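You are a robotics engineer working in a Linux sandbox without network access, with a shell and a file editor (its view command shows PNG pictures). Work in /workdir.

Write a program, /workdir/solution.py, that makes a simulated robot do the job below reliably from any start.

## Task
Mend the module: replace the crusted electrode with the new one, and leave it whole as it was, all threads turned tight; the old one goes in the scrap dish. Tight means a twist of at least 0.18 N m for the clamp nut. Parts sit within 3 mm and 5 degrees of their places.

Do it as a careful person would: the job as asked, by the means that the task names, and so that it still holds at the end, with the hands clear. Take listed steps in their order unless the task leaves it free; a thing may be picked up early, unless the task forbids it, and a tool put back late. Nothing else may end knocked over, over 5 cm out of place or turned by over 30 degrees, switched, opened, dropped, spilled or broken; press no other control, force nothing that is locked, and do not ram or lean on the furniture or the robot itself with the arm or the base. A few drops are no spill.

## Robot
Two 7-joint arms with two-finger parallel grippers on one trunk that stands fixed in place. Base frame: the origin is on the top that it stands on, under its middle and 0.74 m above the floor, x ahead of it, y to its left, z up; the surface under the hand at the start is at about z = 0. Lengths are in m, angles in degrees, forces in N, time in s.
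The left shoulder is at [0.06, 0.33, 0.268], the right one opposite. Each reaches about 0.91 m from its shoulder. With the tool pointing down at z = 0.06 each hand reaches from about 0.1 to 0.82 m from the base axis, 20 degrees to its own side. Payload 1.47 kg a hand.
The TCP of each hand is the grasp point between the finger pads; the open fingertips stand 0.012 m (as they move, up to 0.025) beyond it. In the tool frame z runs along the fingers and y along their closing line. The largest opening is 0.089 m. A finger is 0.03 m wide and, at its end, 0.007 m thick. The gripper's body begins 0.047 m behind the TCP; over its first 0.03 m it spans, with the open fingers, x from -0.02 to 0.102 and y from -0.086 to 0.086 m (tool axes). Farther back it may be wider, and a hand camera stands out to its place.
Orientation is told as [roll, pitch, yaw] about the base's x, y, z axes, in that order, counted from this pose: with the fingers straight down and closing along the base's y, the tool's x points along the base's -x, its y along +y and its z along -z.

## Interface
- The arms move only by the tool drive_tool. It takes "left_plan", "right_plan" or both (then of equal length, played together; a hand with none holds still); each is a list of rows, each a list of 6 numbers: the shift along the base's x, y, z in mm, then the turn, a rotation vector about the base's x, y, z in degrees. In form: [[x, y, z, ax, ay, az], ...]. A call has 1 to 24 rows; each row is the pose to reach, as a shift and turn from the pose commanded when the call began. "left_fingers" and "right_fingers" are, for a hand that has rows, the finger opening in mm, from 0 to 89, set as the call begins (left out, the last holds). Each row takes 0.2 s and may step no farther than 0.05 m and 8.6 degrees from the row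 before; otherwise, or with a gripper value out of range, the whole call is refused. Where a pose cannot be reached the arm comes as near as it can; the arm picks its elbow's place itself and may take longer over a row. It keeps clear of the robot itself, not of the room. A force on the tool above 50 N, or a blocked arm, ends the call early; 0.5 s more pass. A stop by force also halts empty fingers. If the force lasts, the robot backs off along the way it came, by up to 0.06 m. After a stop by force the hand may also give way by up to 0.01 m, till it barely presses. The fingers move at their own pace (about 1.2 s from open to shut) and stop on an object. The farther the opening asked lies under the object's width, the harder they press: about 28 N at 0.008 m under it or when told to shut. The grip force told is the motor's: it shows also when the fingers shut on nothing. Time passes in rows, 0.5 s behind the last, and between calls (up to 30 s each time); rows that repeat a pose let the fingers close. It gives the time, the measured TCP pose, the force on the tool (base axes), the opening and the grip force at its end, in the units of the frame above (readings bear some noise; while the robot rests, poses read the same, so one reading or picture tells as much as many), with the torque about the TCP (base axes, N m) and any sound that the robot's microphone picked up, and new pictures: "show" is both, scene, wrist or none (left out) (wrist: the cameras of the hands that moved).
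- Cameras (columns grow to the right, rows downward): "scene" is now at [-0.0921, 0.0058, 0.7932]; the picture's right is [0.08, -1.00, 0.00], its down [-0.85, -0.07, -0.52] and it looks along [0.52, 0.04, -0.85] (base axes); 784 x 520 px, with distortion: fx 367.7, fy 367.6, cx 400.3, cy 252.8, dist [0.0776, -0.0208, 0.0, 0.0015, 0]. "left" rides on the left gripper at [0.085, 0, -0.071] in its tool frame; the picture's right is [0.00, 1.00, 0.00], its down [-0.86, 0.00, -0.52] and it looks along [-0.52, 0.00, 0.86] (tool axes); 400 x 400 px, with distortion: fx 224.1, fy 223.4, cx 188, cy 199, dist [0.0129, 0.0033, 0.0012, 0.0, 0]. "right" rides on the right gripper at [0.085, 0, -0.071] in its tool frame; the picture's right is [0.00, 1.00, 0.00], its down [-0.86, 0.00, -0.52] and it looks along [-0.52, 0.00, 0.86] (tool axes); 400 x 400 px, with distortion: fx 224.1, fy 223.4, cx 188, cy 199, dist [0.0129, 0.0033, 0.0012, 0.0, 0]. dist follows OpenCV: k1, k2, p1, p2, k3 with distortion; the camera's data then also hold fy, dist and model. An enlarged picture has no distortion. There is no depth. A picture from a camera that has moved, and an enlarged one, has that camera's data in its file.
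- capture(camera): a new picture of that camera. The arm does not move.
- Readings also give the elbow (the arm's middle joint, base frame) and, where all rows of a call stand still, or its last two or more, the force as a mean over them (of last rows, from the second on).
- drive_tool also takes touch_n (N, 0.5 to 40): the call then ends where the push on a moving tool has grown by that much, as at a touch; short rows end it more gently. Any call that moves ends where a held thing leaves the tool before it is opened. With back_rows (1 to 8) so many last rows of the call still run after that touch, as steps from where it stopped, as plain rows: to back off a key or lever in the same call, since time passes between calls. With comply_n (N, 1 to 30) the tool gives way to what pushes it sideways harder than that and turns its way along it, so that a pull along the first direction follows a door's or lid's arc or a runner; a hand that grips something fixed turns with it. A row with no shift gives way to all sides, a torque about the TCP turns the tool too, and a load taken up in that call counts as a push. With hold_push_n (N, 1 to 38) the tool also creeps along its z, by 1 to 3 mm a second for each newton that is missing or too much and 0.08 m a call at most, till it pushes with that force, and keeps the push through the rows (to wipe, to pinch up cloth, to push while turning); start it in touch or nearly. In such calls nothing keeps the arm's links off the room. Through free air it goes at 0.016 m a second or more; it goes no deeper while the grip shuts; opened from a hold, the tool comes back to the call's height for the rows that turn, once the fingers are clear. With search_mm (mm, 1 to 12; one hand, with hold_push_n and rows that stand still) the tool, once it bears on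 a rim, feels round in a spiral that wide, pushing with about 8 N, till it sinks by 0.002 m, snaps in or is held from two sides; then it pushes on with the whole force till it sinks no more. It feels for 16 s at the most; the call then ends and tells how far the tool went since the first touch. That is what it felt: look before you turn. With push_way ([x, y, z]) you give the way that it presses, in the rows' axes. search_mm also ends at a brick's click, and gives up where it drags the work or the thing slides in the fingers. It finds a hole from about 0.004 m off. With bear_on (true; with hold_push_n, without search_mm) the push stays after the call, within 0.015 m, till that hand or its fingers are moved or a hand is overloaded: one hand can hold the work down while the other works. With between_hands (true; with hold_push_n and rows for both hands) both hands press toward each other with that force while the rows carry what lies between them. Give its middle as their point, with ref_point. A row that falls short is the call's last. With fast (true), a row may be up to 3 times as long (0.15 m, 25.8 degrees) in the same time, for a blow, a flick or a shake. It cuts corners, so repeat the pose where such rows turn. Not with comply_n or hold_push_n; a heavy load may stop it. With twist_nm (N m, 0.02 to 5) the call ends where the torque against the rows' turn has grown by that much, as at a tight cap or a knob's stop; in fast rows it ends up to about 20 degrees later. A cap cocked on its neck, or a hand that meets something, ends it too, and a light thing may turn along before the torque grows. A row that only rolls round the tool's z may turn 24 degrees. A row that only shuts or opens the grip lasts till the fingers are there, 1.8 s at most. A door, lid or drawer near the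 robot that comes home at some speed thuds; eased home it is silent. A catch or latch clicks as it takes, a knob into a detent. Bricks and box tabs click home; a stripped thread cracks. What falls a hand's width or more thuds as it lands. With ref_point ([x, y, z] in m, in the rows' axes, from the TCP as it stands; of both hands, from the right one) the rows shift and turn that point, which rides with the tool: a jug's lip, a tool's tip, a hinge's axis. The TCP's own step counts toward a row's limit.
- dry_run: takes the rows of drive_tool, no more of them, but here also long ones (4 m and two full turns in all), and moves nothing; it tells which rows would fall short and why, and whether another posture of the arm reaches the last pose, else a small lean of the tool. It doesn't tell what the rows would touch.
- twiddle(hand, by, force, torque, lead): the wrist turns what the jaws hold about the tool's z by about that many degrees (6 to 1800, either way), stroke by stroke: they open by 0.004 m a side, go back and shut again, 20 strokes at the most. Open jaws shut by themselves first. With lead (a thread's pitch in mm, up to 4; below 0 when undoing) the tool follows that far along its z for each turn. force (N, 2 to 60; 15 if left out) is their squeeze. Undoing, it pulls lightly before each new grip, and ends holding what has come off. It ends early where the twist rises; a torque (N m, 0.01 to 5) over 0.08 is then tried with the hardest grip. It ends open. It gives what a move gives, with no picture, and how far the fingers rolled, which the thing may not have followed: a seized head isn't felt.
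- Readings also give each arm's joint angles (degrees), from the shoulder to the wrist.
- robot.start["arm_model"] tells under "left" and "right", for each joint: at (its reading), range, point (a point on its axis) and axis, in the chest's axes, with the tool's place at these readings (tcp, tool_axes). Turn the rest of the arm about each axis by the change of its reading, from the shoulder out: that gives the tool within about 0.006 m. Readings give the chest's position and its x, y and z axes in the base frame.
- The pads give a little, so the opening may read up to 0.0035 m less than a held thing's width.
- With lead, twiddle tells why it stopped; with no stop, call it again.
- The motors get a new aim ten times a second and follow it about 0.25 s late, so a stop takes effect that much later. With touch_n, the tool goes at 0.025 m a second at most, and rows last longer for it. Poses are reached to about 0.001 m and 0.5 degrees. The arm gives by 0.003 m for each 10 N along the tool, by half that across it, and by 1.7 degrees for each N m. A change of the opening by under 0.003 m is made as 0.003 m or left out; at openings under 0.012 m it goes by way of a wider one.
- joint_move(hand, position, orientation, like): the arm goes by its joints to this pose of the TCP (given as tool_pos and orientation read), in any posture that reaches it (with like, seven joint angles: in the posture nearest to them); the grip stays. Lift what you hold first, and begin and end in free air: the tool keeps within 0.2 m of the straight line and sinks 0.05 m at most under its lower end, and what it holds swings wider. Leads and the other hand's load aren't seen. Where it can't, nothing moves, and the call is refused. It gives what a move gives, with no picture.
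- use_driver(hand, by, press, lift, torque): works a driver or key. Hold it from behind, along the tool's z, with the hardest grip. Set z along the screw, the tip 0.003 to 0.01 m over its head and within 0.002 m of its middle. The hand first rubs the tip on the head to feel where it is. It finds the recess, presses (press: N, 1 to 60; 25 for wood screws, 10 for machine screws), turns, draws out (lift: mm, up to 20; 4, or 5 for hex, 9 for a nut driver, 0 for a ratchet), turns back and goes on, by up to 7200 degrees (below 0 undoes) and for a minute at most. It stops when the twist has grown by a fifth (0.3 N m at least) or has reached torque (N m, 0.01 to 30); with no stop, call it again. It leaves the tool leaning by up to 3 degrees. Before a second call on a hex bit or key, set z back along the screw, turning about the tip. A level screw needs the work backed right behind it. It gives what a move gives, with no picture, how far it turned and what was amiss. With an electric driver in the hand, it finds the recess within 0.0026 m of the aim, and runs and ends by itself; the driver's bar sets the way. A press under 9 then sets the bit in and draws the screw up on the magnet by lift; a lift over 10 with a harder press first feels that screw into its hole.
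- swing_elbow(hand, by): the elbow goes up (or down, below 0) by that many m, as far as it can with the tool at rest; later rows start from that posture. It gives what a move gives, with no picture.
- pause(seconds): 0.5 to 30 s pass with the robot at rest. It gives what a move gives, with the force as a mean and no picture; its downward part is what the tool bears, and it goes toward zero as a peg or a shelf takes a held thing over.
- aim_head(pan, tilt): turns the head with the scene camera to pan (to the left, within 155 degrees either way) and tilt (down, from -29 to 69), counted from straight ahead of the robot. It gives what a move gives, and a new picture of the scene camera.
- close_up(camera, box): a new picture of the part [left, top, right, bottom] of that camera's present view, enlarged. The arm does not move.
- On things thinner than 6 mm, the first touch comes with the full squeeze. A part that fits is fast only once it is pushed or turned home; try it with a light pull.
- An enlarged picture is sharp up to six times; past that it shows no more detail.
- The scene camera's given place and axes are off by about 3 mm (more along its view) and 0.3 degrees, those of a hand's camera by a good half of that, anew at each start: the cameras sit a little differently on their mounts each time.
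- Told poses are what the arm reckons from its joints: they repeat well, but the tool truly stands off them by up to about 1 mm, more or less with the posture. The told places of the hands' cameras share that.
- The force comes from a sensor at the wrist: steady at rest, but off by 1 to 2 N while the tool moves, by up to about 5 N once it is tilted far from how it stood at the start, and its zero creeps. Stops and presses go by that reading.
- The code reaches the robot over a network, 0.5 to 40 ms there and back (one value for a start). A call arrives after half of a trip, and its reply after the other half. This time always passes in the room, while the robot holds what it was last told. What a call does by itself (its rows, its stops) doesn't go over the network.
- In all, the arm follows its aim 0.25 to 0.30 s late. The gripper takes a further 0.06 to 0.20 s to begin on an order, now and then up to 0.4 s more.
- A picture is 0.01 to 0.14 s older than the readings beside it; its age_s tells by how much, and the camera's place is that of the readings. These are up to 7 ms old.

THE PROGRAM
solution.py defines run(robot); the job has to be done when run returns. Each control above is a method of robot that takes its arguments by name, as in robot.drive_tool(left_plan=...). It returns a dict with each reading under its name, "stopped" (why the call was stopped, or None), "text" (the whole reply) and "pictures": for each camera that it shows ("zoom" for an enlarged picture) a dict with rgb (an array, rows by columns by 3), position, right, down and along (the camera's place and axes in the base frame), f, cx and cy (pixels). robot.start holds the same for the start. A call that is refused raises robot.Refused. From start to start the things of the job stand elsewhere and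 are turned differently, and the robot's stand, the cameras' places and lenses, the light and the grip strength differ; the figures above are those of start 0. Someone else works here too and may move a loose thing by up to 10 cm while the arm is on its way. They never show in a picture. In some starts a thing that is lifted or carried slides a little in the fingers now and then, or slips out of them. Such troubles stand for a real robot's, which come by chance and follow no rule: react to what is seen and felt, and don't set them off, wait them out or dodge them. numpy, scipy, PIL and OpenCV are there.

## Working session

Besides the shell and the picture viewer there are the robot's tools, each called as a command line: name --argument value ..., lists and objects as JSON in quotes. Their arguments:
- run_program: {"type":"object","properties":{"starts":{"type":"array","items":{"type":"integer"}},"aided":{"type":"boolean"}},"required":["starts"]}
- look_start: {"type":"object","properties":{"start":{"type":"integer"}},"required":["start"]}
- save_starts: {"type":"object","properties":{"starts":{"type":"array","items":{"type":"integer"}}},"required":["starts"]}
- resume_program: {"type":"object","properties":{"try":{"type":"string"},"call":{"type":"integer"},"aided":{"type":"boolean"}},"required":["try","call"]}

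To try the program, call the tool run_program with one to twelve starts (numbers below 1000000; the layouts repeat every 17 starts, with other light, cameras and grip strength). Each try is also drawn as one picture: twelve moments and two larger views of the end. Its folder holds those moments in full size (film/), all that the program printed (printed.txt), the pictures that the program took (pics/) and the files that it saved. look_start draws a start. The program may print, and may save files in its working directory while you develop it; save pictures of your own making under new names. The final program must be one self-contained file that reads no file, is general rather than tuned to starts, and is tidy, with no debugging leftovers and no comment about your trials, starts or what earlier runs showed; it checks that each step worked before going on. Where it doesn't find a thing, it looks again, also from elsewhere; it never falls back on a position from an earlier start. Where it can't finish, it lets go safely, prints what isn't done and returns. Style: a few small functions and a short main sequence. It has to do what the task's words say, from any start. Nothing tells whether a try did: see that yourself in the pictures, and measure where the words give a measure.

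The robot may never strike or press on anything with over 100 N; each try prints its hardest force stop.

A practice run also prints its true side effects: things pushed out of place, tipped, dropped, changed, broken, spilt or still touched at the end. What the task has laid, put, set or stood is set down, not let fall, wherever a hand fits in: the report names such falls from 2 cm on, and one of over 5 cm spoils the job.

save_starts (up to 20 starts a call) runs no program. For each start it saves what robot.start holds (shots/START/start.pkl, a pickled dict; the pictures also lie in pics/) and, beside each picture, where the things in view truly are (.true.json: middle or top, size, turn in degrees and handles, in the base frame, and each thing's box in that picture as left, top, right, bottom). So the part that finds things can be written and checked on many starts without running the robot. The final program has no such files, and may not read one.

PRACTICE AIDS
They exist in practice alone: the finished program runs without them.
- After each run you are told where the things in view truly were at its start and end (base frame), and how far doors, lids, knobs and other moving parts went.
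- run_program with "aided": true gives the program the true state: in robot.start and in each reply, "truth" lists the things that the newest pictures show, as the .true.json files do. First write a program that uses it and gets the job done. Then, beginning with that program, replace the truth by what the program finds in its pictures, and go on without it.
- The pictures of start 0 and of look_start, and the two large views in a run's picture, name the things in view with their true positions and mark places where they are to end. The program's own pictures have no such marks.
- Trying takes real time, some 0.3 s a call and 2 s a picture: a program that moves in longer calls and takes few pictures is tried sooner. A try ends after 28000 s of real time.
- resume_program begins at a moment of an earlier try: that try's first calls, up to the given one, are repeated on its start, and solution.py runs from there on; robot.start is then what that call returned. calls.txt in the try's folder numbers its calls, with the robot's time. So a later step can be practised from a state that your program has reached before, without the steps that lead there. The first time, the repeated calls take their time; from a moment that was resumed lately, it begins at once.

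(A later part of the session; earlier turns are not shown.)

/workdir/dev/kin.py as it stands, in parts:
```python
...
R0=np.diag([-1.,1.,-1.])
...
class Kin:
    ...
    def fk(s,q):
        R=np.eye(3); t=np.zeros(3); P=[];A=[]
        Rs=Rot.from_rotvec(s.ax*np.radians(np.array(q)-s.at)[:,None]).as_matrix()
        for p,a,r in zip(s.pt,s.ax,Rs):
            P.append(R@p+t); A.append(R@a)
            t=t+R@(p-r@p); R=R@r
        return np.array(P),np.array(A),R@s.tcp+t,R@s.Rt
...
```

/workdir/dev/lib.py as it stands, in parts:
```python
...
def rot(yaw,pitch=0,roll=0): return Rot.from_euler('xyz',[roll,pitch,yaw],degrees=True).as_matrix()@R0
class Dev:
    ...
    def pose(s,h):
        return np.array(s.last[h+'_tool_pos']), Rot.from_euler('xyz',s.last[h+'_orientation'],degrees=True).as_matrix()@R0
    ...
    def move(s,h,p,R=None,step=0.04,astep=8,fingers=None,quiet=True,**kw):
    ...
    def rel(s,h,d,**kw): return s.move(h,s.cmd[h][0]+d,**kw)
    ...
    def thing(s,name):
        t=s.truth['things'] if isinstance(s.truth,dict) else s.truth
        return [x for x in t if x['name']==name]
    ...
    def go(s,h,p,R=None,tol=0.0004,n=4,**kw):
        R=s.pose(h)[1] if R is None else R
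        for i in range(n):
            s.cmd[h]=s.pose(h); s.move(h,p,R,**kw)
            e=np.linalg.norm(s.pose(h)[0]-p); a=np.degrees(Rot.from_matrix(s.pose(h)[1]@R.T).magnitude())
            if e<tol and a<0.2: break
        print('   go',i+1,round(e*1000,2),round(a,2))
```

```bash
cd /workdir; R=$(ls -d runs/* | tail -1); cut -c1-230 $R/printed.txt | grep -v "^over\|^undo" | sed 's/, (0.008, 168.0)//' | head -75
```

```text
   go 4 0.71 0.37
>> drive_tool {'hold_push_n': 6, 'search_mm': 4} the left tool went since the first touch: [0.0001, 0.0002, -0.0002] | stopped: stopped in row 3 (left hand): it sank and bears again, or is held from two sides; the commanded pose i
search t 323.8 left [0.5641, -0.0573, 0.1451] [-0.1, 0.0, -42.6] F [-0.5, -1.0, 1.0] T [0.03, -0.06, -0.01] gap 0.0273 16.8 q7 154.3
turn t 328.7 left [0.564, -0.0579, 0.144] [-0.2, 0.1, 17.3] F [2.0, -2.2, 1.9] T [0.15, 0.04, 0.02] gap 0.0273 16.3 q7 -122.9
[(0.124, -57.0)]
   go 1 1.53 0.24
grip t 335.5 left [0.5639, -0.0572, 0.1447] [0.2, 0.2, -42.8] F [-3.1, 0.5, 0.7] T [0.03, 0.09, -0.01] gap 0.0273 16.4 q7 157.0
turn t 339.5 left [0.5636, -0.0581, 0.1438] [-0.1, 0.2, 16.8] F [-1.6, -2.1, 0.2] T [0.05, 0.06, 0.0] gap 0.0273 16.7 q7 -123.6
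[(0.124, 3.0)]
   go 1 0.46 0.22
grip t 346.5 left [0.5641, -0.0574, 0.1437] [0.1, 0.0, -42.9] F [-0.8, 1.8, 0.8] T [0.14, 0.04, -0.01] gap 0.0273 16.0 q7 157.2
turn t 350.9 left [0.5641, -0.058, 0.1427] [-0.1, 0.1, 16.9] F [0.4, 0.8, 0.3] T [0.06, -0.02, -0.01] gap 0.0273 16.0 q7 -122.9
[(0.123, 63.0)]
   go 1 0.3 0.22
grip t 357.9 left [0.5644, -0.0574, 0.144] [0.0, 0.1, -43.0] F [0.2, -0.3, 0.2] T [0.05, 0.0, 0.01] gap 0.0273 16.6 q7 157.1
turn t 361.0 left [0.5642, -0.0577, 0.1428] [-0.3, -0.2, 16.6] F [0.2, -0.5, 0.3] T [0.08, -0.01, -0.01] gap 0.0273 16.6 q7 -123.7
[(0.122, 122.0)]
   go 1 0.35 0.36
grip t 368.0 left [0.5638, -0.0573, 0.1415] [0.0, -0.1, -43.1] F [-0.1, -0.4, 0.5] T [0.06, 0.0, -0.02] gap 0.0273 16.4 q7 156.1
turn t 372.8 left [0.5639, -0.058, 0.1405] [-0.2, 0.2, 16.8] F [-0.7, -3.1, 0.1] T [0.06, -0.1, 0.03] gap 0.0273 16.3 q7 -123.5
[(0.121, -178.0)]
   go 1 0.85 0.25
grip t 379.6 left [0.564, -0.0572, 0.1415] [-0.2, 0.1, -42.5] F [-0.6, 1.2, 0.3] T [0.12, -0.07, -0.04] gap 0.0273 16.9 q7 156.8
turn t 384.7 left [0.5637, -0.0581, 0.1405] [0.0, 0.0, 17.2] F [0.1, -0.2, 0.4] T [0.07, 0.0, 0.0] gap 0.0268 16.4 q7 -122.3
[(0.12, -118.0)]
   go 1 0.65 0.14
grip t 391.7 left [0.564, -0.0574, 0.1397] [0.2, -0.1, -43.2] F [0.3, -0.2, 0.3] T [0.1, 0.0, -0.01] gap 0.0273 15.9 q7 156.2
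turn t 395.6 left [0.5639, -0.0579, 0.1388] [0.0, 0.1, 16.9] F [1.4, -0.7, -0.1] T [0.07, -0.06, -0.04] gap 0.0268 16.4 q7 -123.1
[(0.119, -58.0)]
   go 1 1.05 0.22
grip t 402.2 left [0.5637, -0.0573, 0.1399] [0.1, -0.1, -42.9] F [2.1, 0.9, 0.1] T [0.08, 0.0, -0.04] gap 0.0273 16.2 q7 156.3
>> drive_tool {'twist_nm': 0.1}  | stopped: stopped in row 5 (left hand): the torque grew by the amount asked; the commanded pose is now the measured one
turn t 403.6 left [0.5646, -0.0574, 0.1398] [0.2, 0.1, -103.7] F [1.4, -0.4, 0.3] T [0.04, -0.12, -0.2] gap 0.0273 16.6 q7 100.5
[(0.119, -121.0)]
 t 404.6 left [0.5647, -0.0574, 0.1399] [0.2, 0.1, -103.6] F [2.4, -1.8, 0.3] T [0.01, 0.17, -0.04] gap 0.0273 16.2 q7 100.6
>> drive_tool {}  | stopped: None
more t 405.4 left [0.5647, -0.0573, 0.1399] [0.2, 0.1, -104.6] F [-1.0, -0.1, 1.4] T [0.1, 0.04, 0.18] gap 0.0273 16.7 q7 99.6
[(0.119, -122.0)]
>> drive_tool {}  | stopped: None
more t 406.1 left [0.5648, -0.0572, 0.1398] [0.2, 0.1, -107.0] F [0.3, -1.4, 0.4] T [0.1, -0.1, 0.22] gap 0.0273 16.3 q7 97.4
[(0.119, -123.0)]
>> drive_tool {}  | stopped: None
more t 406.9 left [0.5648, -0.0571, 0.1398] [0.2, 0.1, -108.7] F [-0.3, -1.0, 0.7] T [0.08, 0.03, 0.26] gap 0.0273 16.4 q7 95.8
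[(0.119, -124.0)]
>> drive_tool {}  | stopped: None
more t 407.6 left [0.5649, -0.057, 0.1398] [0.1, 0.1, -110.6] F [-0.3, -1.1, 0.9] T [0.1, -0.03, 0.29] gap 0.0268 16.9 q7 94.0
[(0.119, -126.0)]
>> drive_tool {}  | stopped: None
more t 408.4 left [0.565, -0.0569, 0.1398] [0.1, 0.1, -112.8] F [0.9, -1.1, 0.5] T [0.09, -0.1, 0.26] gap 0.0273 16.7 q7 92.0
[(0.119, -127.0)]
>> drive_tool {}  | stopped: None
more t 409.2 left [0.565, -0.0569, 0.1398] [0.1, 0.1, -114.5] F [-0.9, 0.0, 1.0] T [0.08, -0.01, 0.33] gap 0.0273 16.5 q7 90.4
[(0.119, -128.0)]
>> drive_tool {}  | stopped: None
more t 409.9 left [0.5651, -0.0569, 0.1398] [0.1, 0.1, -116.6] F [0.7, -1.4, 0.0] T [0.17, -0.03, 0.34] gap 0.0273 16.3 q7 88.5
[(0.119, -130.0)]
>> drive_tool {}  | stopped: None
more t 410.7 left [0.565, -0.0567, 0.1399] [0.1, 0.1, -118.7] F [0.1, -0.9, 0.1] T [0.05, -0.12, 0.27] gap 0.0273 16.4 q7 86.5
[(0.119, -131.0)]
>> drive_tool {}  | stopped: None
more t 411.4 left [0.5653, -0.0565, 0.1399] [0.1, 0.1, -120.9] F [0.0, -1.0, 0.2] T [0.07, -0.18, 0.28] gap 0.0275 17.3 q7 84.5
[(0.119, -131.0)]
>> drive_tool {}  | stopped: None
more t 412.2 left [0.5654, -0.0563, 0.1399] [0.2, 0.3, -122.7] F [1.6, 0.9, -0.1] T [0.06, -0.12, 0.26] gap 0.0275 17.4 q7 82.9
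[(0.119, -131.0)]
>> twiddle {'hand': 'left', 'by': 180, 'torque': 0.25, 'lead': 1.0} fingers rolled: 0.0 | strokes: 2 | stopped: the twist at the wrist rose to the torque asked for
 t 435.4 left [0.5649, -0.0574, 0.1392] [0.4, 0.1, -112.7] F [-0.3, -0.5, 0.2] T [0.07, -0.06, -0.02] gap 0.0411 0.1 q7 92.5
[(0.119, -128.0)]
```

```bash
cd /workdir; sed -n 88,125p runs/006_start0/calls.txt | tr '\n' ';'; cat > dev/e7.py <<'E'
def trial(D,h,p,R,ztop,zseat,name,offs):
    u=-R[:,0]; v=R[:,1]
    for ox,oy,oa in offs:
        Rr=Rot.from_euler('z',oa,degrees=True).as_matrix()@R
        q=p+u*ox/1000+v*oy/1000
        D.go(h,q+[0,0,ztop+0.012],Rr,n=1); D.go(h,q+[0,0,ztop],Rr,n=2)
        e=D.pose(h)[0]-p
        D.cmd[h]=D.pose(h); D.rel(h,[0,0,zseat-0.003-ztop],step=0.002,touch_n=3)
        e2=D.pose(h)[0]-p
        msg=f'{name} off {ox},{oy},{oa} start {e@u*1000:.1f},{e@v*1000:.1f} touch {e2@u*1000:.1f},{e2@v*1000:.1f},{(e2[2]-zseat)*1000:.1f}'
        if e2[2]-zseat>0.0015:
            t=D.last['time']; r=D.r.drive_tool(**{h+'_plan':[[0]*6]*3},hold_push_n=5,search_mm=3); D.last.update(r); D.truth=r['truth']
            e2=D.pose(h)[0]-p
            msg+=f" search {e2@u*1000:.1f},{e2@v*1000:.1f},{(e2[2]-zseat)*1000:.1f} in {D.last['time']-t:.1f}s {str(r['stopped'])[28:90]}"
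        print(msg,D.last[h+'_contact_force'],[(t['centre'],t['yaw'],t['tilt']) for t in D.thing(name)+D.thing('electrode module')])
        D.cmd[h]=D.pose(h); D.rel(h,[0,0,ztop+0.003-D.pose(h)[0][2]],step=0.005)
def run(robot):
    D=Dev(robot); h='left'
    D.go=lambda h,p,R,n:[(D.cmd.__setitem__(h,D.pose(h)),D.move(h,p,R)) for _ in range(n)]
    trial(D,h,np.array([0.4776,-0.0389,0]),rot(167.5),0.153,0.1262,'clamp bar',[(0,0,0),(1,0,0),(0,1,0),(0,0,0.5),(0,0,-1),(2,0,0),(-1.5,-1.5,0.3),(0,0,0)])
E
cat dev/lib.py dev/e7.py > solution.py
```

```text
88 323.6 s drive_tool;89 325.3 s drive_tool;90 328.1 s drive_tool;91 328.1 s capture;92 329.1 s drive_tool;93 329.1 s capture;94 331.2 s drive_tool;95 332.8 s drive_tool;96 332.8 s capture;97 332.8 s close_up;98 332.8 s close_up;99 333.8 s drive_tool;100 333.8 s capture;101 336.1 s drive_tool;102 337.6 s drive_tool;103 338.7 s drive_tool;104 340.2 s drive_tool;105 341.2 s drive_tool;106 341.2 s capture;107 342.4 s drive_tool;108 342.4 s capture;109 344.7 s drive_tool;110 344.7 s capture;111 344.7 s close_up;112 344.7 s close_up;113 345.7 s drive_tool;114 345.7 s capture;115 345.7 s close_up;116 346.5 s drive_tool;117 346.5 s close_up;118 348.4 s drive_tool;119 349.2 s drive_tool;120 349.9 s drive_tool;121 350.7 s drive_tool;122 351.4 s drive_tool;123 353.0 s drive_tool;124 353.0 s close_up;125 355.2 s drive_tool;
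```

```bash
cd /workdir; ls; ls dev runs shots; cat dev/lib.py; cat dev/kin.py; cat dev/e7.py
```

```text
dev
pics
runs
shots
solution.py
start0
dev:
e1.py
e2.py
e3.py
e4.py
e5.py
e6.py
e7.py
kin.py
lib.py
mont.py

runs:
002_start9
003_start0
004_start0
005_start0
006_start0
008_start17
008_start18
008_start19
008_start20
008_start21
008_start22
008_start24
008_start25
008_start26
008_start27
008_start28
009_start29
009_start30
009_start31
009_start32
009_start33
009_start40
010_start0
011_start0

shots:
0
1
10
1000
1001
11
12
13
14
15
16
17
18
2
26
3
31
4
43
5
6
60
7
8
9
import numpy as np, pickle
from scipy.spatial.transform import Rotation as Rot
R0=np.diag([-1.,1.,-1.])
def rot(yaw,pitch=0,roll=0): return Rot.from_euler('xyz',[roll,pitch,yaw],degrees=True).as_matrix()@R0
class Dev:
    def __init__(s,robot):
        s.r=robot; s.last=dict(robot.start); s.n=0; s.truth=robot.start.get('truth'); s.cmd={h:s.pose(h) for h in ('left','right')}
    def call(s,name,quiet=True,**kw):
        r=getattr(s.r,name)(**kw)
        s.last.update({k:v for k,v in r.items() if k.startswith(('left','right','time'))})
        if 'truth' in r: s.truth=r['truth']
        if name in ('twiddle','joint_move'): s.cmd[kw['hand']]=s.pose(kw['hand'])
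        if not quiet or (r.get('stopped') and 'as much as was asked' not in r['stopped']):
            skip=('left_','right_','chest','head pan','time','left joints','right joints','stopped')
            print('>>',name,{k:v for k,v in kw.items() if 'plan' not in k},' | '.join(l for l in r['text'].split('\n') if not l.startswith(skip)), '| stopped:',r.get('stopped'))
        return r
    def pose(s,h):
        return np.array(s.last[h+'_tool_pos']), Rot.from_euler('xyz',s.last[h+'_orientation'],degrees=True).as_matrix()@R0
    def brief(s,h,tag=''):
        L=s.last
        print(tag,'t',L['time'],h,L[h+'_tool_pos'],L[h+'_orientation'],'F',L[h+'_contact_force'],'T',L[h+'_wrist_torque'],'gap',L[h+'_finger_gap'],L[h+'_grasp_force'],'q7',L[h+'_joint angles'][6])
    def move(s,h,p,R=None,step=0.04,astep=8,fingers=None,quiet=True,**kw):
        for _ in range(10):
            p0,Ra=s.cmd[h]
            Rb=Ra if R is None else R
            d=np.array(p)-p0; w=Rot.from_matrix(Rb@Ra.T).as_rotvec(degrees=True)
            n=max(1,int(np.ceil(max(np.linalg.norm(d)/step,np.linalg.norm(w)/astep))))
            rows=[list(np.r_[d*1000,w]*(i+1)/n) for i in range(min(n,24))]
            a={h+'_plan':rows}
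            if fingers is not None: a[h+'_fingers']=fingers
            r=s.call('drive_tool',quiet=quiet,**a,**kw)
            k=min(n,24)/n; s.cmd[h]=(p0+d*k,Rot.from_rotvec(w*k,degrees=True).as_matrix()@Ra)
            if r['stopped'] or 'hold_push_n' in kw or 'comply_n' in kw: s.cmd[h]=s.pose(h)
            if n<=24 or r['stopped']: return r
    def rel(s,h,d,**kw): return s.move(h,s.cmd[h][0]+d,**kw)
    def grip(s,h,mm,quiet=True): return s.call('drive_tool',quiet=quiet,**{h+'_plan':[[0]*6],h+'_fingers':mm})
    def thing(s,name):
        t=s.truth['things'] if isinstance(s.truth,dict) else s.truth
        return [x for x in t if x['name']==name]
    def zoom(s,cam,box): return s.call('close_up',camera=cam,box=box)['pictures']['zoom']
    def cap(s,cam): return s.call('capture',camera=cam)['pictures'][cam]
    def show(s,*names):
        for n in names:
            for t in s.thing(n): print('   ',n,t['centre'],t['yaw'],t['tilt'])
    def spin(s,h,deg,dz=0,fingers=None,per=24,**kw):
        n=int(np.ceil(abs(deg)/per))
        rows=[[0,0,dz*1000*(i+1)/n,0,0,deg*(i+1)/n] for i in range(n)]
        a={h+'_plan':rows}
        if fingers is not None: a[h+'_fingers']=fingers
        r=s.call('drive_tool',**a,**kw)
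        p,R=s.cmd[h]; s.cmd[h]=(p+[0,0,dz],Rot.from_euler('z',deg,degrees=True).as_matrix()@R)
        if r['stopped'] or 'hold_push_n' in kw or 'comply_n' in kw: s.cmd[h]=s.pose(h)
        return r
    def go(s,h,p,R=None,tol=0.0004,n=4,**kw):
        R=s.pose(h)[1] if R is None else R
        for i in range(n):
            s.cmd[h]=s.pose(h); s.move(h,p,R,**kw)
            e=np.linalg.norm(s.pose(h)[0]-p); a=np.degrees(Rot.from_matrix(s.pose(h)[1]@R.T).magnitude())
            if e<tol and a<0.2: break
        print('   go',i+1,round(e*1000,2),round(a,2))
import numpy as np, pickle
from scipy.spatial.transform import Rotation as Rot
R0=np.diag([-1.,1.,-1.])
def rot(yaw,pitch=0,roll=0): return Rot.from_euler('xyz',[roll,pitch,yaw],degrees=True).as_matrix()@R0
class Kin:
    def __init__(s,m,chest=(0,0,0.268)):
        s.at=np.array(m['at']); s.lim=np.array(m['range']); s.pt=np.array(m['point'])+chest; s.ax=np.array(m['axis']); s.ax/=np.linalg.norm(s.ax,axis=1)[:,None]
        s.tcp=np.array(m['tcp'])+chest; s.Rt=np.array(m['tool_axes']).T
    def fk(s,q):
        R=np.eye(3); t=np.zeros(3); P=[];A=[]
        Rs=Rot.from_rotvec(s.ax*np.radians(np.array(q)-s.at)[:,None]).as_matrix()
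        for p,a,r in zip(s.pt,s.ax,Rs):
            P.append(R@p+t); A.append(R@a)
            t=t+R@(p-r@p); R=R@r
        return np.array(P),np.array(A),R@s.tcp+t,R@s.Rt
    def step(s,q,p,R,W=np.ones(7)):
        P,A,tp,tR=s.fk(q)
        J=np.r_[np.cross(A,tp-P).T,A.T*0.3]*W
        e=np.r_[p-tp,0.3*Rot.from_matrix(R@tR.T).as_rotvec()]
        return np.clip(q+np.degrees(W*(J.T@np.linalg.solve(J@J.T+1e-4*np.eye(6),e))),*s.lim.T),np.linalg.norm(e)
    def line(s,q,p,R,spin=None,W=np.ones(7)):
        _,_,p0,Ra=s.fk(q); w=Rot.from_matrix(R@Ra.T).as_rotvec() if spin is None else np.array([0,0,np.radians(spin)])
        for k in np.linspace(0,1,41)[1:]:
            for _ in range(2): q,e=s.step(q,p0+(np.array(p)-p0)*k,Rot.from_rotvec(w*k).as_matrix()@Ra,W)
        return q
if __name__=='__main__':
    np.set_printoptions(precision=4,suppress=True,linewidth=150)
    d=pickle.load(open('shots/0/start.pkl','rb')); K=Kin(d['arm_model']['left'])
    print(K.fk([0]*7)); print(K.fk([0,-10,0,100,0,70,0])[2:])
    for q0,p,y,sp,q1 in [
     ([83.7,-18.8,-50.9,118.3,-15.0,74.4,-141.4],[0.4776,-0.038,0.2509],-12.8,None,[82.6,22.8,-50.3,92.3,18.4,73.4,-163.6]),
     ([81.8,22.5,-50.1,88.5,17.4,77.4,-162.9],[0.4773,0.1613,0.275],-12.8,None,[84.2,-10.4,-58.1,114.8,-9.3,71.0,-163.2]),
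     ([35.4,36.9,2.9,80.0,-1.7,62.8,-144.5],[0.5637,-0.0569,0.1403],-42.6,320,[72.4,50.1,-54.2,77.4,40.7,72.7,153.7]),
     ([90.0,6.1,-44.9,120.5,5.7,53.9,119.5],[0.329,0.0806,0.1799],-103.1,None,[86.0,-22.1,-41.0,141.8,-17.3,56.2,133.8]),
     ([86.0,-22.1,-41.0,141.8,-17.3,56.2,133.8],[0.3293,0.0801,0.0453],-103.1,None,[89.3,2.9,-45.8,150.2,4.3,27.6,116.6]),
     ([64.5,42.4,-41.5,74.0,27.8,73.9,100.1],[0.5638,-0.0577,0.18],-3.2,-260,[35.6,35.3,2.6,75.7,-1.2,69.0,-145.0]),
     ([69.1,21.3,-31.9,99.8,12.4,62.5,20.8],[0.3982,0.2582,0.0564],167.4,None,[65.5,-5.5,-55.0,153.5,-8.1,30.6,5.1]),
     ]:
        print(K.fk(q1)[2]-p, K.line(np.array(q0),p,rot(y),sp).round(1),q1)
def trial(D,h,p,R,ztop,zseat,name,offs):
    u=-R[:,0]; v=R[:,1]
    for ox,oy,oa in offs:
        Rr=Rot.from_euler('z',oa,degrees=True).as_matrix()@R
        q=p+u*ox/1000+v*oy/1000
        D.go(h,q+[0,0,ztop+0.012],Rr,n=1); D.go(h,q+[0,0,ztop],Rr,n=2)
        e=D.pose(h)[0]-p
        D.cmd[h]=D.pose(h); D.rel(h,[0,0,zseat-0.003-ztop],step=0.002,touch_n=3)
        e2=D.pose(h)[0]-p
        msg=f'{name} off {ox},{oy},{oa} start {e@u*1000:.1f},{e@v*1000:.1f} touch {e2@u*1000:.1f},{e2@v*1000:.1f},{(e2[2]-zseat)*1000:.1f}'
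        if e2[2]-zseat>0.0015:
            t=D.last['time']; r=D.r.drive_tool(**{h+'_plan':[[0]*6]*3},hold_push_n=5,search_mm=3); D.last.update(r); D.truth=r['truth']
            e2=D.pose(h)[0]-p
            msg+=f" search {e2@u*1000:.1f},{e2@v*1000:.1f},{(e2[2]-zseat)*1000:.1f} in {D.last['time']-t:.1f}s {str(r['stopped'])[28:90]}"
        print(msg,D.last[h+'_contact_force'],[(t['centre'],t['yaw'],t['tilt']) for t in D.thing(name)+D.thing('electrode module')])
        D.cmd[h]=D.pose(h); D.rel(h,[0,0,ztop+0.003-D.pose(h)[0][2]],step=0.005)
def run(robot):
    D=Dev(robot); h='left'
    D.go=lambda h,p,R,n:[(D.cmd.__setitem__(h,D.pose(h)),D.move(h,p,R)) for _ in range(n)]
    trial(D,h,np.array([0.4776,-0.0389,0]),rot(167.5),0.153,0.1262,'clamp bar',[(0,0,0),(1,0,0),(0,1,0),(0,0,0.5),(0,0,-1),(2,0,0),(-1.5,-1.5,0.3),(0,0,0)])
```

View /workdir/start0/pics/000_scene.png

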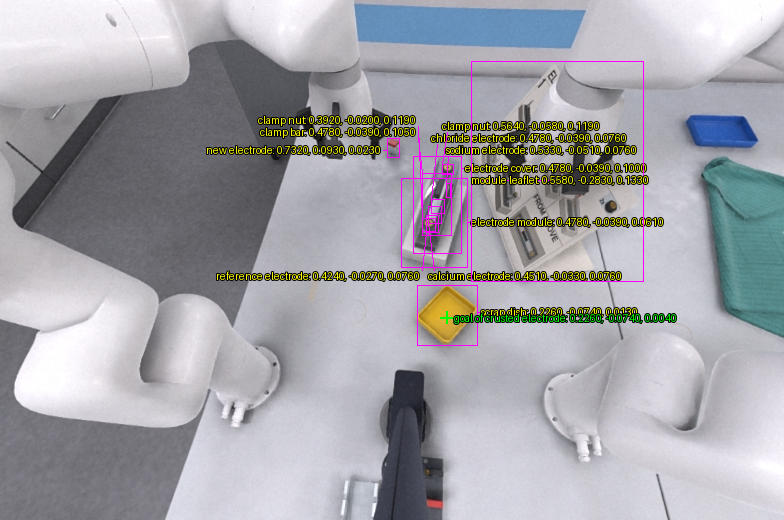

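resume_program --try "006_start0" --call 95 --aided true

```text
start 0: the program ran to its end; ended at 431 s after 48 calls; force stops 0; side effects: em bar is still touched; picture: runs/012_start0/film.png
truly, at the start (base frame, m): electrode module middle [0.478, -0.039, 0.061], turned 167.0 degrees; sodium electrode middle [0.533, -0.051, 0.076], turned 167.0 degrees; new electrode middle [0.732, 0.093, 0.023], turned -27.0 degrees; chloride electrode middle [0.478, -0.039, 0.076], turned 167.0 degrees; calcium electrode middle [0.451, -0.033, 0.076], turned 167.0 degrees; reference electrode middle [0.424, -0.027, 0.076], turned 167.0 degrees; clamp bar middle [0.478, -0.039, 0.105], turned 167.0 degrees; clamp nut middle [0.564, -0.058, 0.119], turned 167.0 degrees; clamp nut middle [0.392, -0.02, 0.119], turned 167.0 degrees; electrode cover middle [0.478, -0.039, 0.1], turned 167.0 degrees; crusted electrode middle [0.506, -0.045, 0.076], turned 167.0 degrees; dish top [0.226, -0.074, 0.004], turned 142.0 degrees; module leaflet middle [0.558, -0.283, 0.133], turned -166.0 degrees; scrap dish middle [0.226, -0.074, 0.013], turned 142.0 degrees
truly, at the end (base frame, m): electrode module middle [0.478, -0.039, 0.061], turned 167.0 degrees; sodium electrode middle [0.533, -0.051, 0.076], turned 167.0 degrees; new electrode middle [0.732, 0.093, 0.023], turned -27.0 degrees; chloride electrode middle [0.478, -0.039, 0.076], turned 167.0 degrees; calcium electrode middle [0.451, -0.033, 0.076], turned 167.0 degrees; reference electrode middle [0.424, -0.027, 0.076], turned 167.0 degrees; clamp bar middle [0.478, -0.039, 0.136], turned 168.0 degrees; clamp nut middle [0.27, 0.099, 0.008], turned 93.0 degrees; clamp nut middle [0.33, 0.079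, 0.008], turned 168.0 degrees; electrode cover middle [0.479, 0.16, 0.055], turned 167.0 degrees; crusted electrode middle [0.505, -0.045, 0.076], turned 167.0 degrees; dish top [0.226, -0.074, 0.004], turned 142.0 degrees; module leaflet middle [0.558, -0.283, 0.133], turned -166.0 degrees; scrap dish middle [0.226, -0.074, 0.013], turned 142.0 degrees
clamp bar off 0,0,0 start 0.1,-0.1 touch 0.2,-0.2,10.9 search 0.7,-0.5,-0.5 in 12.9s : it sank and bears again, or is held from two sides; the comm [1.2, -0.4, 1.0] [([0.478, -0.039, 0.105], 168.0, 0), ([0.478, -0.039, 0.061], 167.0, 0)]
clamp bar off 1,0,0 start 1.4,0.3 touch 0.9,-0.5,15.6 search 0.7,-0.5,-0.6 in 6.1s : it sank and bears again, or is held from two sides; the comm [-1.7, 1.5, 6.9] [([0.478, -0.039, 0.105], 167.0, 0), ([0.478, -0.039, 0.061], 167.0, 0)]
clamp bar off 0,1,0 start 0.3,0.9 touch 0.1,1.3,22.6 search 0.1,0.7,17.1 in 5.1s : it sank and bears again, or is held from two sides; the comm [1.9, -0.8, 0.3] [([0.478, -0.04, 0.123], 168.0, 4), ([0.478, -0.039, 0.061], 167.0, 0)]
clamp bar off 0,0,0.5 start 0.4,-0.1 touch 0.2,-0.4,18.9 search 0.3,-0.6,-0.9 in 4.8s : it sank and bears again, or is held from two sides; the comm [-0.3, -0.4, 1.0] [([0.479, -0.039, 0.105], 167.0, 0), ([0.478, -0.039, 0.061], 167.0, 0)]
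clamp bar off 0,0,-1 start 0.1,-0.2 touch -0.4,-0.2,25.5 search -0.1,-1.8,10.6 in 5.2s : it sank and bears again, or is held from two sides; the comm [-0.5, -1.2, -0.2] [([0.479, -0.038, 0.117], 167.0, 1), ([0.478, -0.039, 0.061], 167.0, 0)]
clamp bar off 2,0,0 start 1.5,0.7 touch 0.8,-0.0,14.2 search -0.5,-0.2,-1.3 in 7.2s : it sank and bears again, or is held from two sides; the comm [-0.8, -0.3, 0.5] [([0.479, -0.039, 0.105], 167.0, 0), ([0.478, -0.039, 0.061], 167.0, 0)]
clamp bar off -1.5,-1.5,0.3 start -1.9,-1.5 touch -1.8,-1.6,21.9 search -0.0,-0.3,-1.5 in 5.1s : it sank and bears again, or is held from two sides; the comm [-0.3, -0.2, 1.1] [([0.478, -0.04, 0.105], 167.0, 0), ([0.478, -0.039, 0.061], 167.0, 0)]
clamp bar off 0,0,0 start 0.9,0.1 touch 0.8,-0.5,10.1 search 0.1,-0.5,-1.6 in 3.7s : it sank and bears again, or is held from two sides; the comm [-0.4, -0.1, 0.5] [([0.478, -0.039, 0.105], 168.0, 0), ([0.478, -0.039, 0.061], 167.0, 0)]
```

```bash
cd /workdir; python3 -c "
import pickle,numpy as np,sys
sys.path.insert(0,'dev')
from kin import *
np.set_printoptions(precision=4,suppress=True,linewidth=150)
for s in (0,12):
  d=pickle.load(open(f'shots/{s}/start.pkl','rb'))
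  if s==0: print(d.keys())
  print(d['chest position'] if 'chest position' in d else [k for k in d if 'chest' in k])
  for h in ('left','right'):
    K=Kin(d['arm_model'][h]); 
    if s==0: print(h,K.lim.tolist())
    P,A,t,R=K.fk([0]*7); 
    if s==0: print(np.c_[P,A],t,R,sep='\n')
    for q in ([0,0,0,90,0,90,0],[30,0,0,90,0,90,0],[0,0,0,90,0,90,30],[0,20,0,90,0,70,0]):
        P,A,t,R=K.fk(q); print(h,q,t,Rot.from_matrix(R@R0.T).as_euler('xyz',degrees=True))
"; ls runs/006_start0/pics runs/003_start0/pics runs/004_start0/pics runs/005_start0/pics | grep -v json | tr '\n' ' '; cat dev/mont.py
```

```text
dict_keys(['stopped', 'text', 'time', 'left_tool_pos', 'left_orientation', 'left_contact_force', 'left_wrist_torque', 'left_finger_gap', 'left_grasp_force', 'left_joint angles', 'left_elbow', 'right_tool_pos', 'right_orientation', 'right_contact_force', 'right_wrist_torque', 'right_finger_gap', 'right_grasp_force', 'right_joint angles', 'right_elbow', 'chest position', 'chest axes', 'head pan, tilt', 'pictures', 'arm_model'])
[-0.0001, 0.0, 0.268]
left [[-175.0, 175.0], [-116.0, 118.0], [-175.0, 175.0], [-3.0, 181.0], [-175.0, 175.0], [-95.0, 178.0], [-175.0, 175.0]]
[[ 0.06    0.33    0.268   0.      0.     -1.    ]
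 [ 0.06    0.33    0.268  -0.      1.      0.    ]
 [ 0.06    0.33    0.561   0.      0.0001 -1.    ]
 [ 0.1125  0.33    0.5611 -0.0001  1.     -0.    ]
 [ 0.035   0.33    0.9036  0.     -0.     -1.    ]
 [ 0.035   0.33    0.9036 -0.0001  1.      0.    ]
 [-0.041   0.3299  1.0006  0.      0.     -1.    ]]
[-0.0409  0.3299  1.1504]
[[-1.     -0.0001 -0.    ]
 [ 0.0001 -1.     -0.    ]
 [-0.     -0.      1.    ]]
left [0, 0, 0, 90, 0, 90, 0] [0.531  0.3299 0.3918] [   0.0005    0.0002 -179.9881]
left [30, 0, 0, 90, 0, 90, 0] [0.4678 0.0944 0.3918] [  0.0005   0.0002 150.0119]
left [0, 0, 0, 90, 0, 90, 30] [0.531  0.3299 0.3918] [   0.0005   -0.0001 -149.9881]
left [0, 20, 0, 90, 0, 70, 0] [0.6339 0.3299 0.2343] [   0.0003    0.0002 -179.988 ]
right [[-175.0, 175.0], [-116.0, 118.0], [-175.0, 175.0], [-3.0, 181.0], [-175.0, 175.0], [-95.0, 178.0], [-175.0, 175.0]]
[[ 0.06   -0.33    0.268   0.      0.      1.    ]
 [ 0.06   -0.33    0.268  -0.      1.      0.    ]
 [ 0.0601 -0.33    0.561   0.     -0.0001  1.    ]
 [ 0.1125 -0.33    0.5611 -0.      1.      0.    ]
 [ 0.0351 -0.3301  0.9036  0.      0.      1.    ]
 [ 0.0351 -0.3301  0.9036  0.      1.      0.    ]
 [-0.041  -0.33    1.0005 -0.     -0.      1.    ]]
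[-0.041  -0.33    1.1503]
[[-1. -0. -0.]
 [ 0. -1. -0.]
 [-0. -0.  1.]]
right [0, 0, 0, 90, 0, 90, 0] [ 0.5311 -0.33    0.3918] [  0.0029   0.0007 179.9988]
right [30, 0, 0, 90, 0, 90, 0] [ 0.468  -0.0945  0.3918] [   0.0029    0.0007 -150.0012]
right [0, 0, 0, 90, 0, 90, 30] [ 0.5311 -0.33    0.3918] [  0.0022   0.002  149.9988]
right [0, 20, 0, 90, 0, 70, 0] [ 0.634  -0.33    0.2343] [  0.0034   0.0007 179.9997]
[-0.0, -0.0001, 0.268]
left [0, 0, 0, 90, 0, 90, 0] [0.531  0.33   0.3917] [  -0.0033    0.0005 -179.9936]
left [30, 0, 0, 90, 0, 90, 0] [0.4679 0.0945 0.3917] [ -0.0033   0.0005 150.0064]
left [0, 0, 0, 90, 0, 90, 30] [0.531  0.33   0.3917] [  -0.0026    0.0021 -149.9936]
left [0, 20, 0, 90, 0, 70, 0] [0.6339 0.33   0.2343] [  -0.0011    0.0005 -179.9951]
right [0, 0, 0, 90, 0, 90, 0] [ 0.531  -0.3301  0.3917] [  0.0029   0.0017 179.9975]
right [30, 0, 0, 90, 0, 90, 0] [ 0.468  -0.0945  0.3917] [   0.0029    0.0017 -150.0025]
right [0, 0, 0, 90, 0, 90, 30] [ 0.531  -0.3301  0.3917] [  0.0017   0.003  149.9975]
right [0, 20, 0, 90, 0, 70, 0] [ 0.6339 -0.3301  0.2343] [   0.0045    0.0017 -179.9995]
runs/003_start0/pics: 000_left.png 000_right.png 000_scene.png 004_left.png 007_left.png 010_left.png 012_left.png 016_left.png 017_scene.png 024_left.png 026_left.png 029_left.png 030_zoom.png  runs/004_start0/pics: 030_left.png 035_zoom.png 037_zoom.png 040_zoom.png 043_zoom.png 046_zoom.png 049_zoom.png 052_zoom.png 055_zoom.png  runs/005_start0/pics: 058_zoom.png 101_zoom.png  runs/006_start0/pics: 103_zoom.png 113_left.png 115_left.png 118_left.png 119_zoom.png 120_zoom.png 122_left.png 129_left.png 131_left.png 133_left.png 134_zoom.png 135_zoom.png 137_left.png 138_zoom.png 140_zoom.png 147_zoom.png 149_left.png 155_left.png 158_left.png 159_zoom.png 163_left.png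 164_zoom.png import sys,glob
from PIL import Image, ImageDraw
fs=sys.argv[2:]; n=int(sys.argv[1])
ims=[Image.open(f).convert('RGB') for f in fs]
w=max(i.width for i in ims); h=max(i.height for i in ims)
W=Image.new('RGB',(w*n,h*((len(ims)+n-1)//n)))
for i,(f,im) in enumerate(zip(fs,ims)):
    ImageDraw.Draw(im).text((3,3),f.split('/')[-1],fill=(255,0,255))
    W.paste(im,((i%n)*w,(i//n)*h))
W.save('/tmp/m.png')
```

```bash
cd /workdir; P3=runs/003_start0/pics; P6=runs/006_start0/pics; python3 dev/mont.py 4 $P3/004_left.png $P3/007_left.png $P3/010_left.png $P3/012_left.png $P3/016_left.png $P3/024_left.png $P3/026_left.png $P3/029_left.png $P6/113_left.png $P6/115_left.png $P6/118_left.png $P6/122_left.png; cp /tmp/m.png /tmp/m1.png; python3 dev/mont.py 4 $P6/119_zoom.png $P6/120_zoom.png $P6/129_left.png $P6/131_left.png $P6/133_left.png $P6/134_zoom.png $P6/137_left.png $P6/138_zoom.png $P6/149_left.png $P6/155_left.png $P6/158_left.png $P6/164_zoom.png
```

```text
(no output)
```

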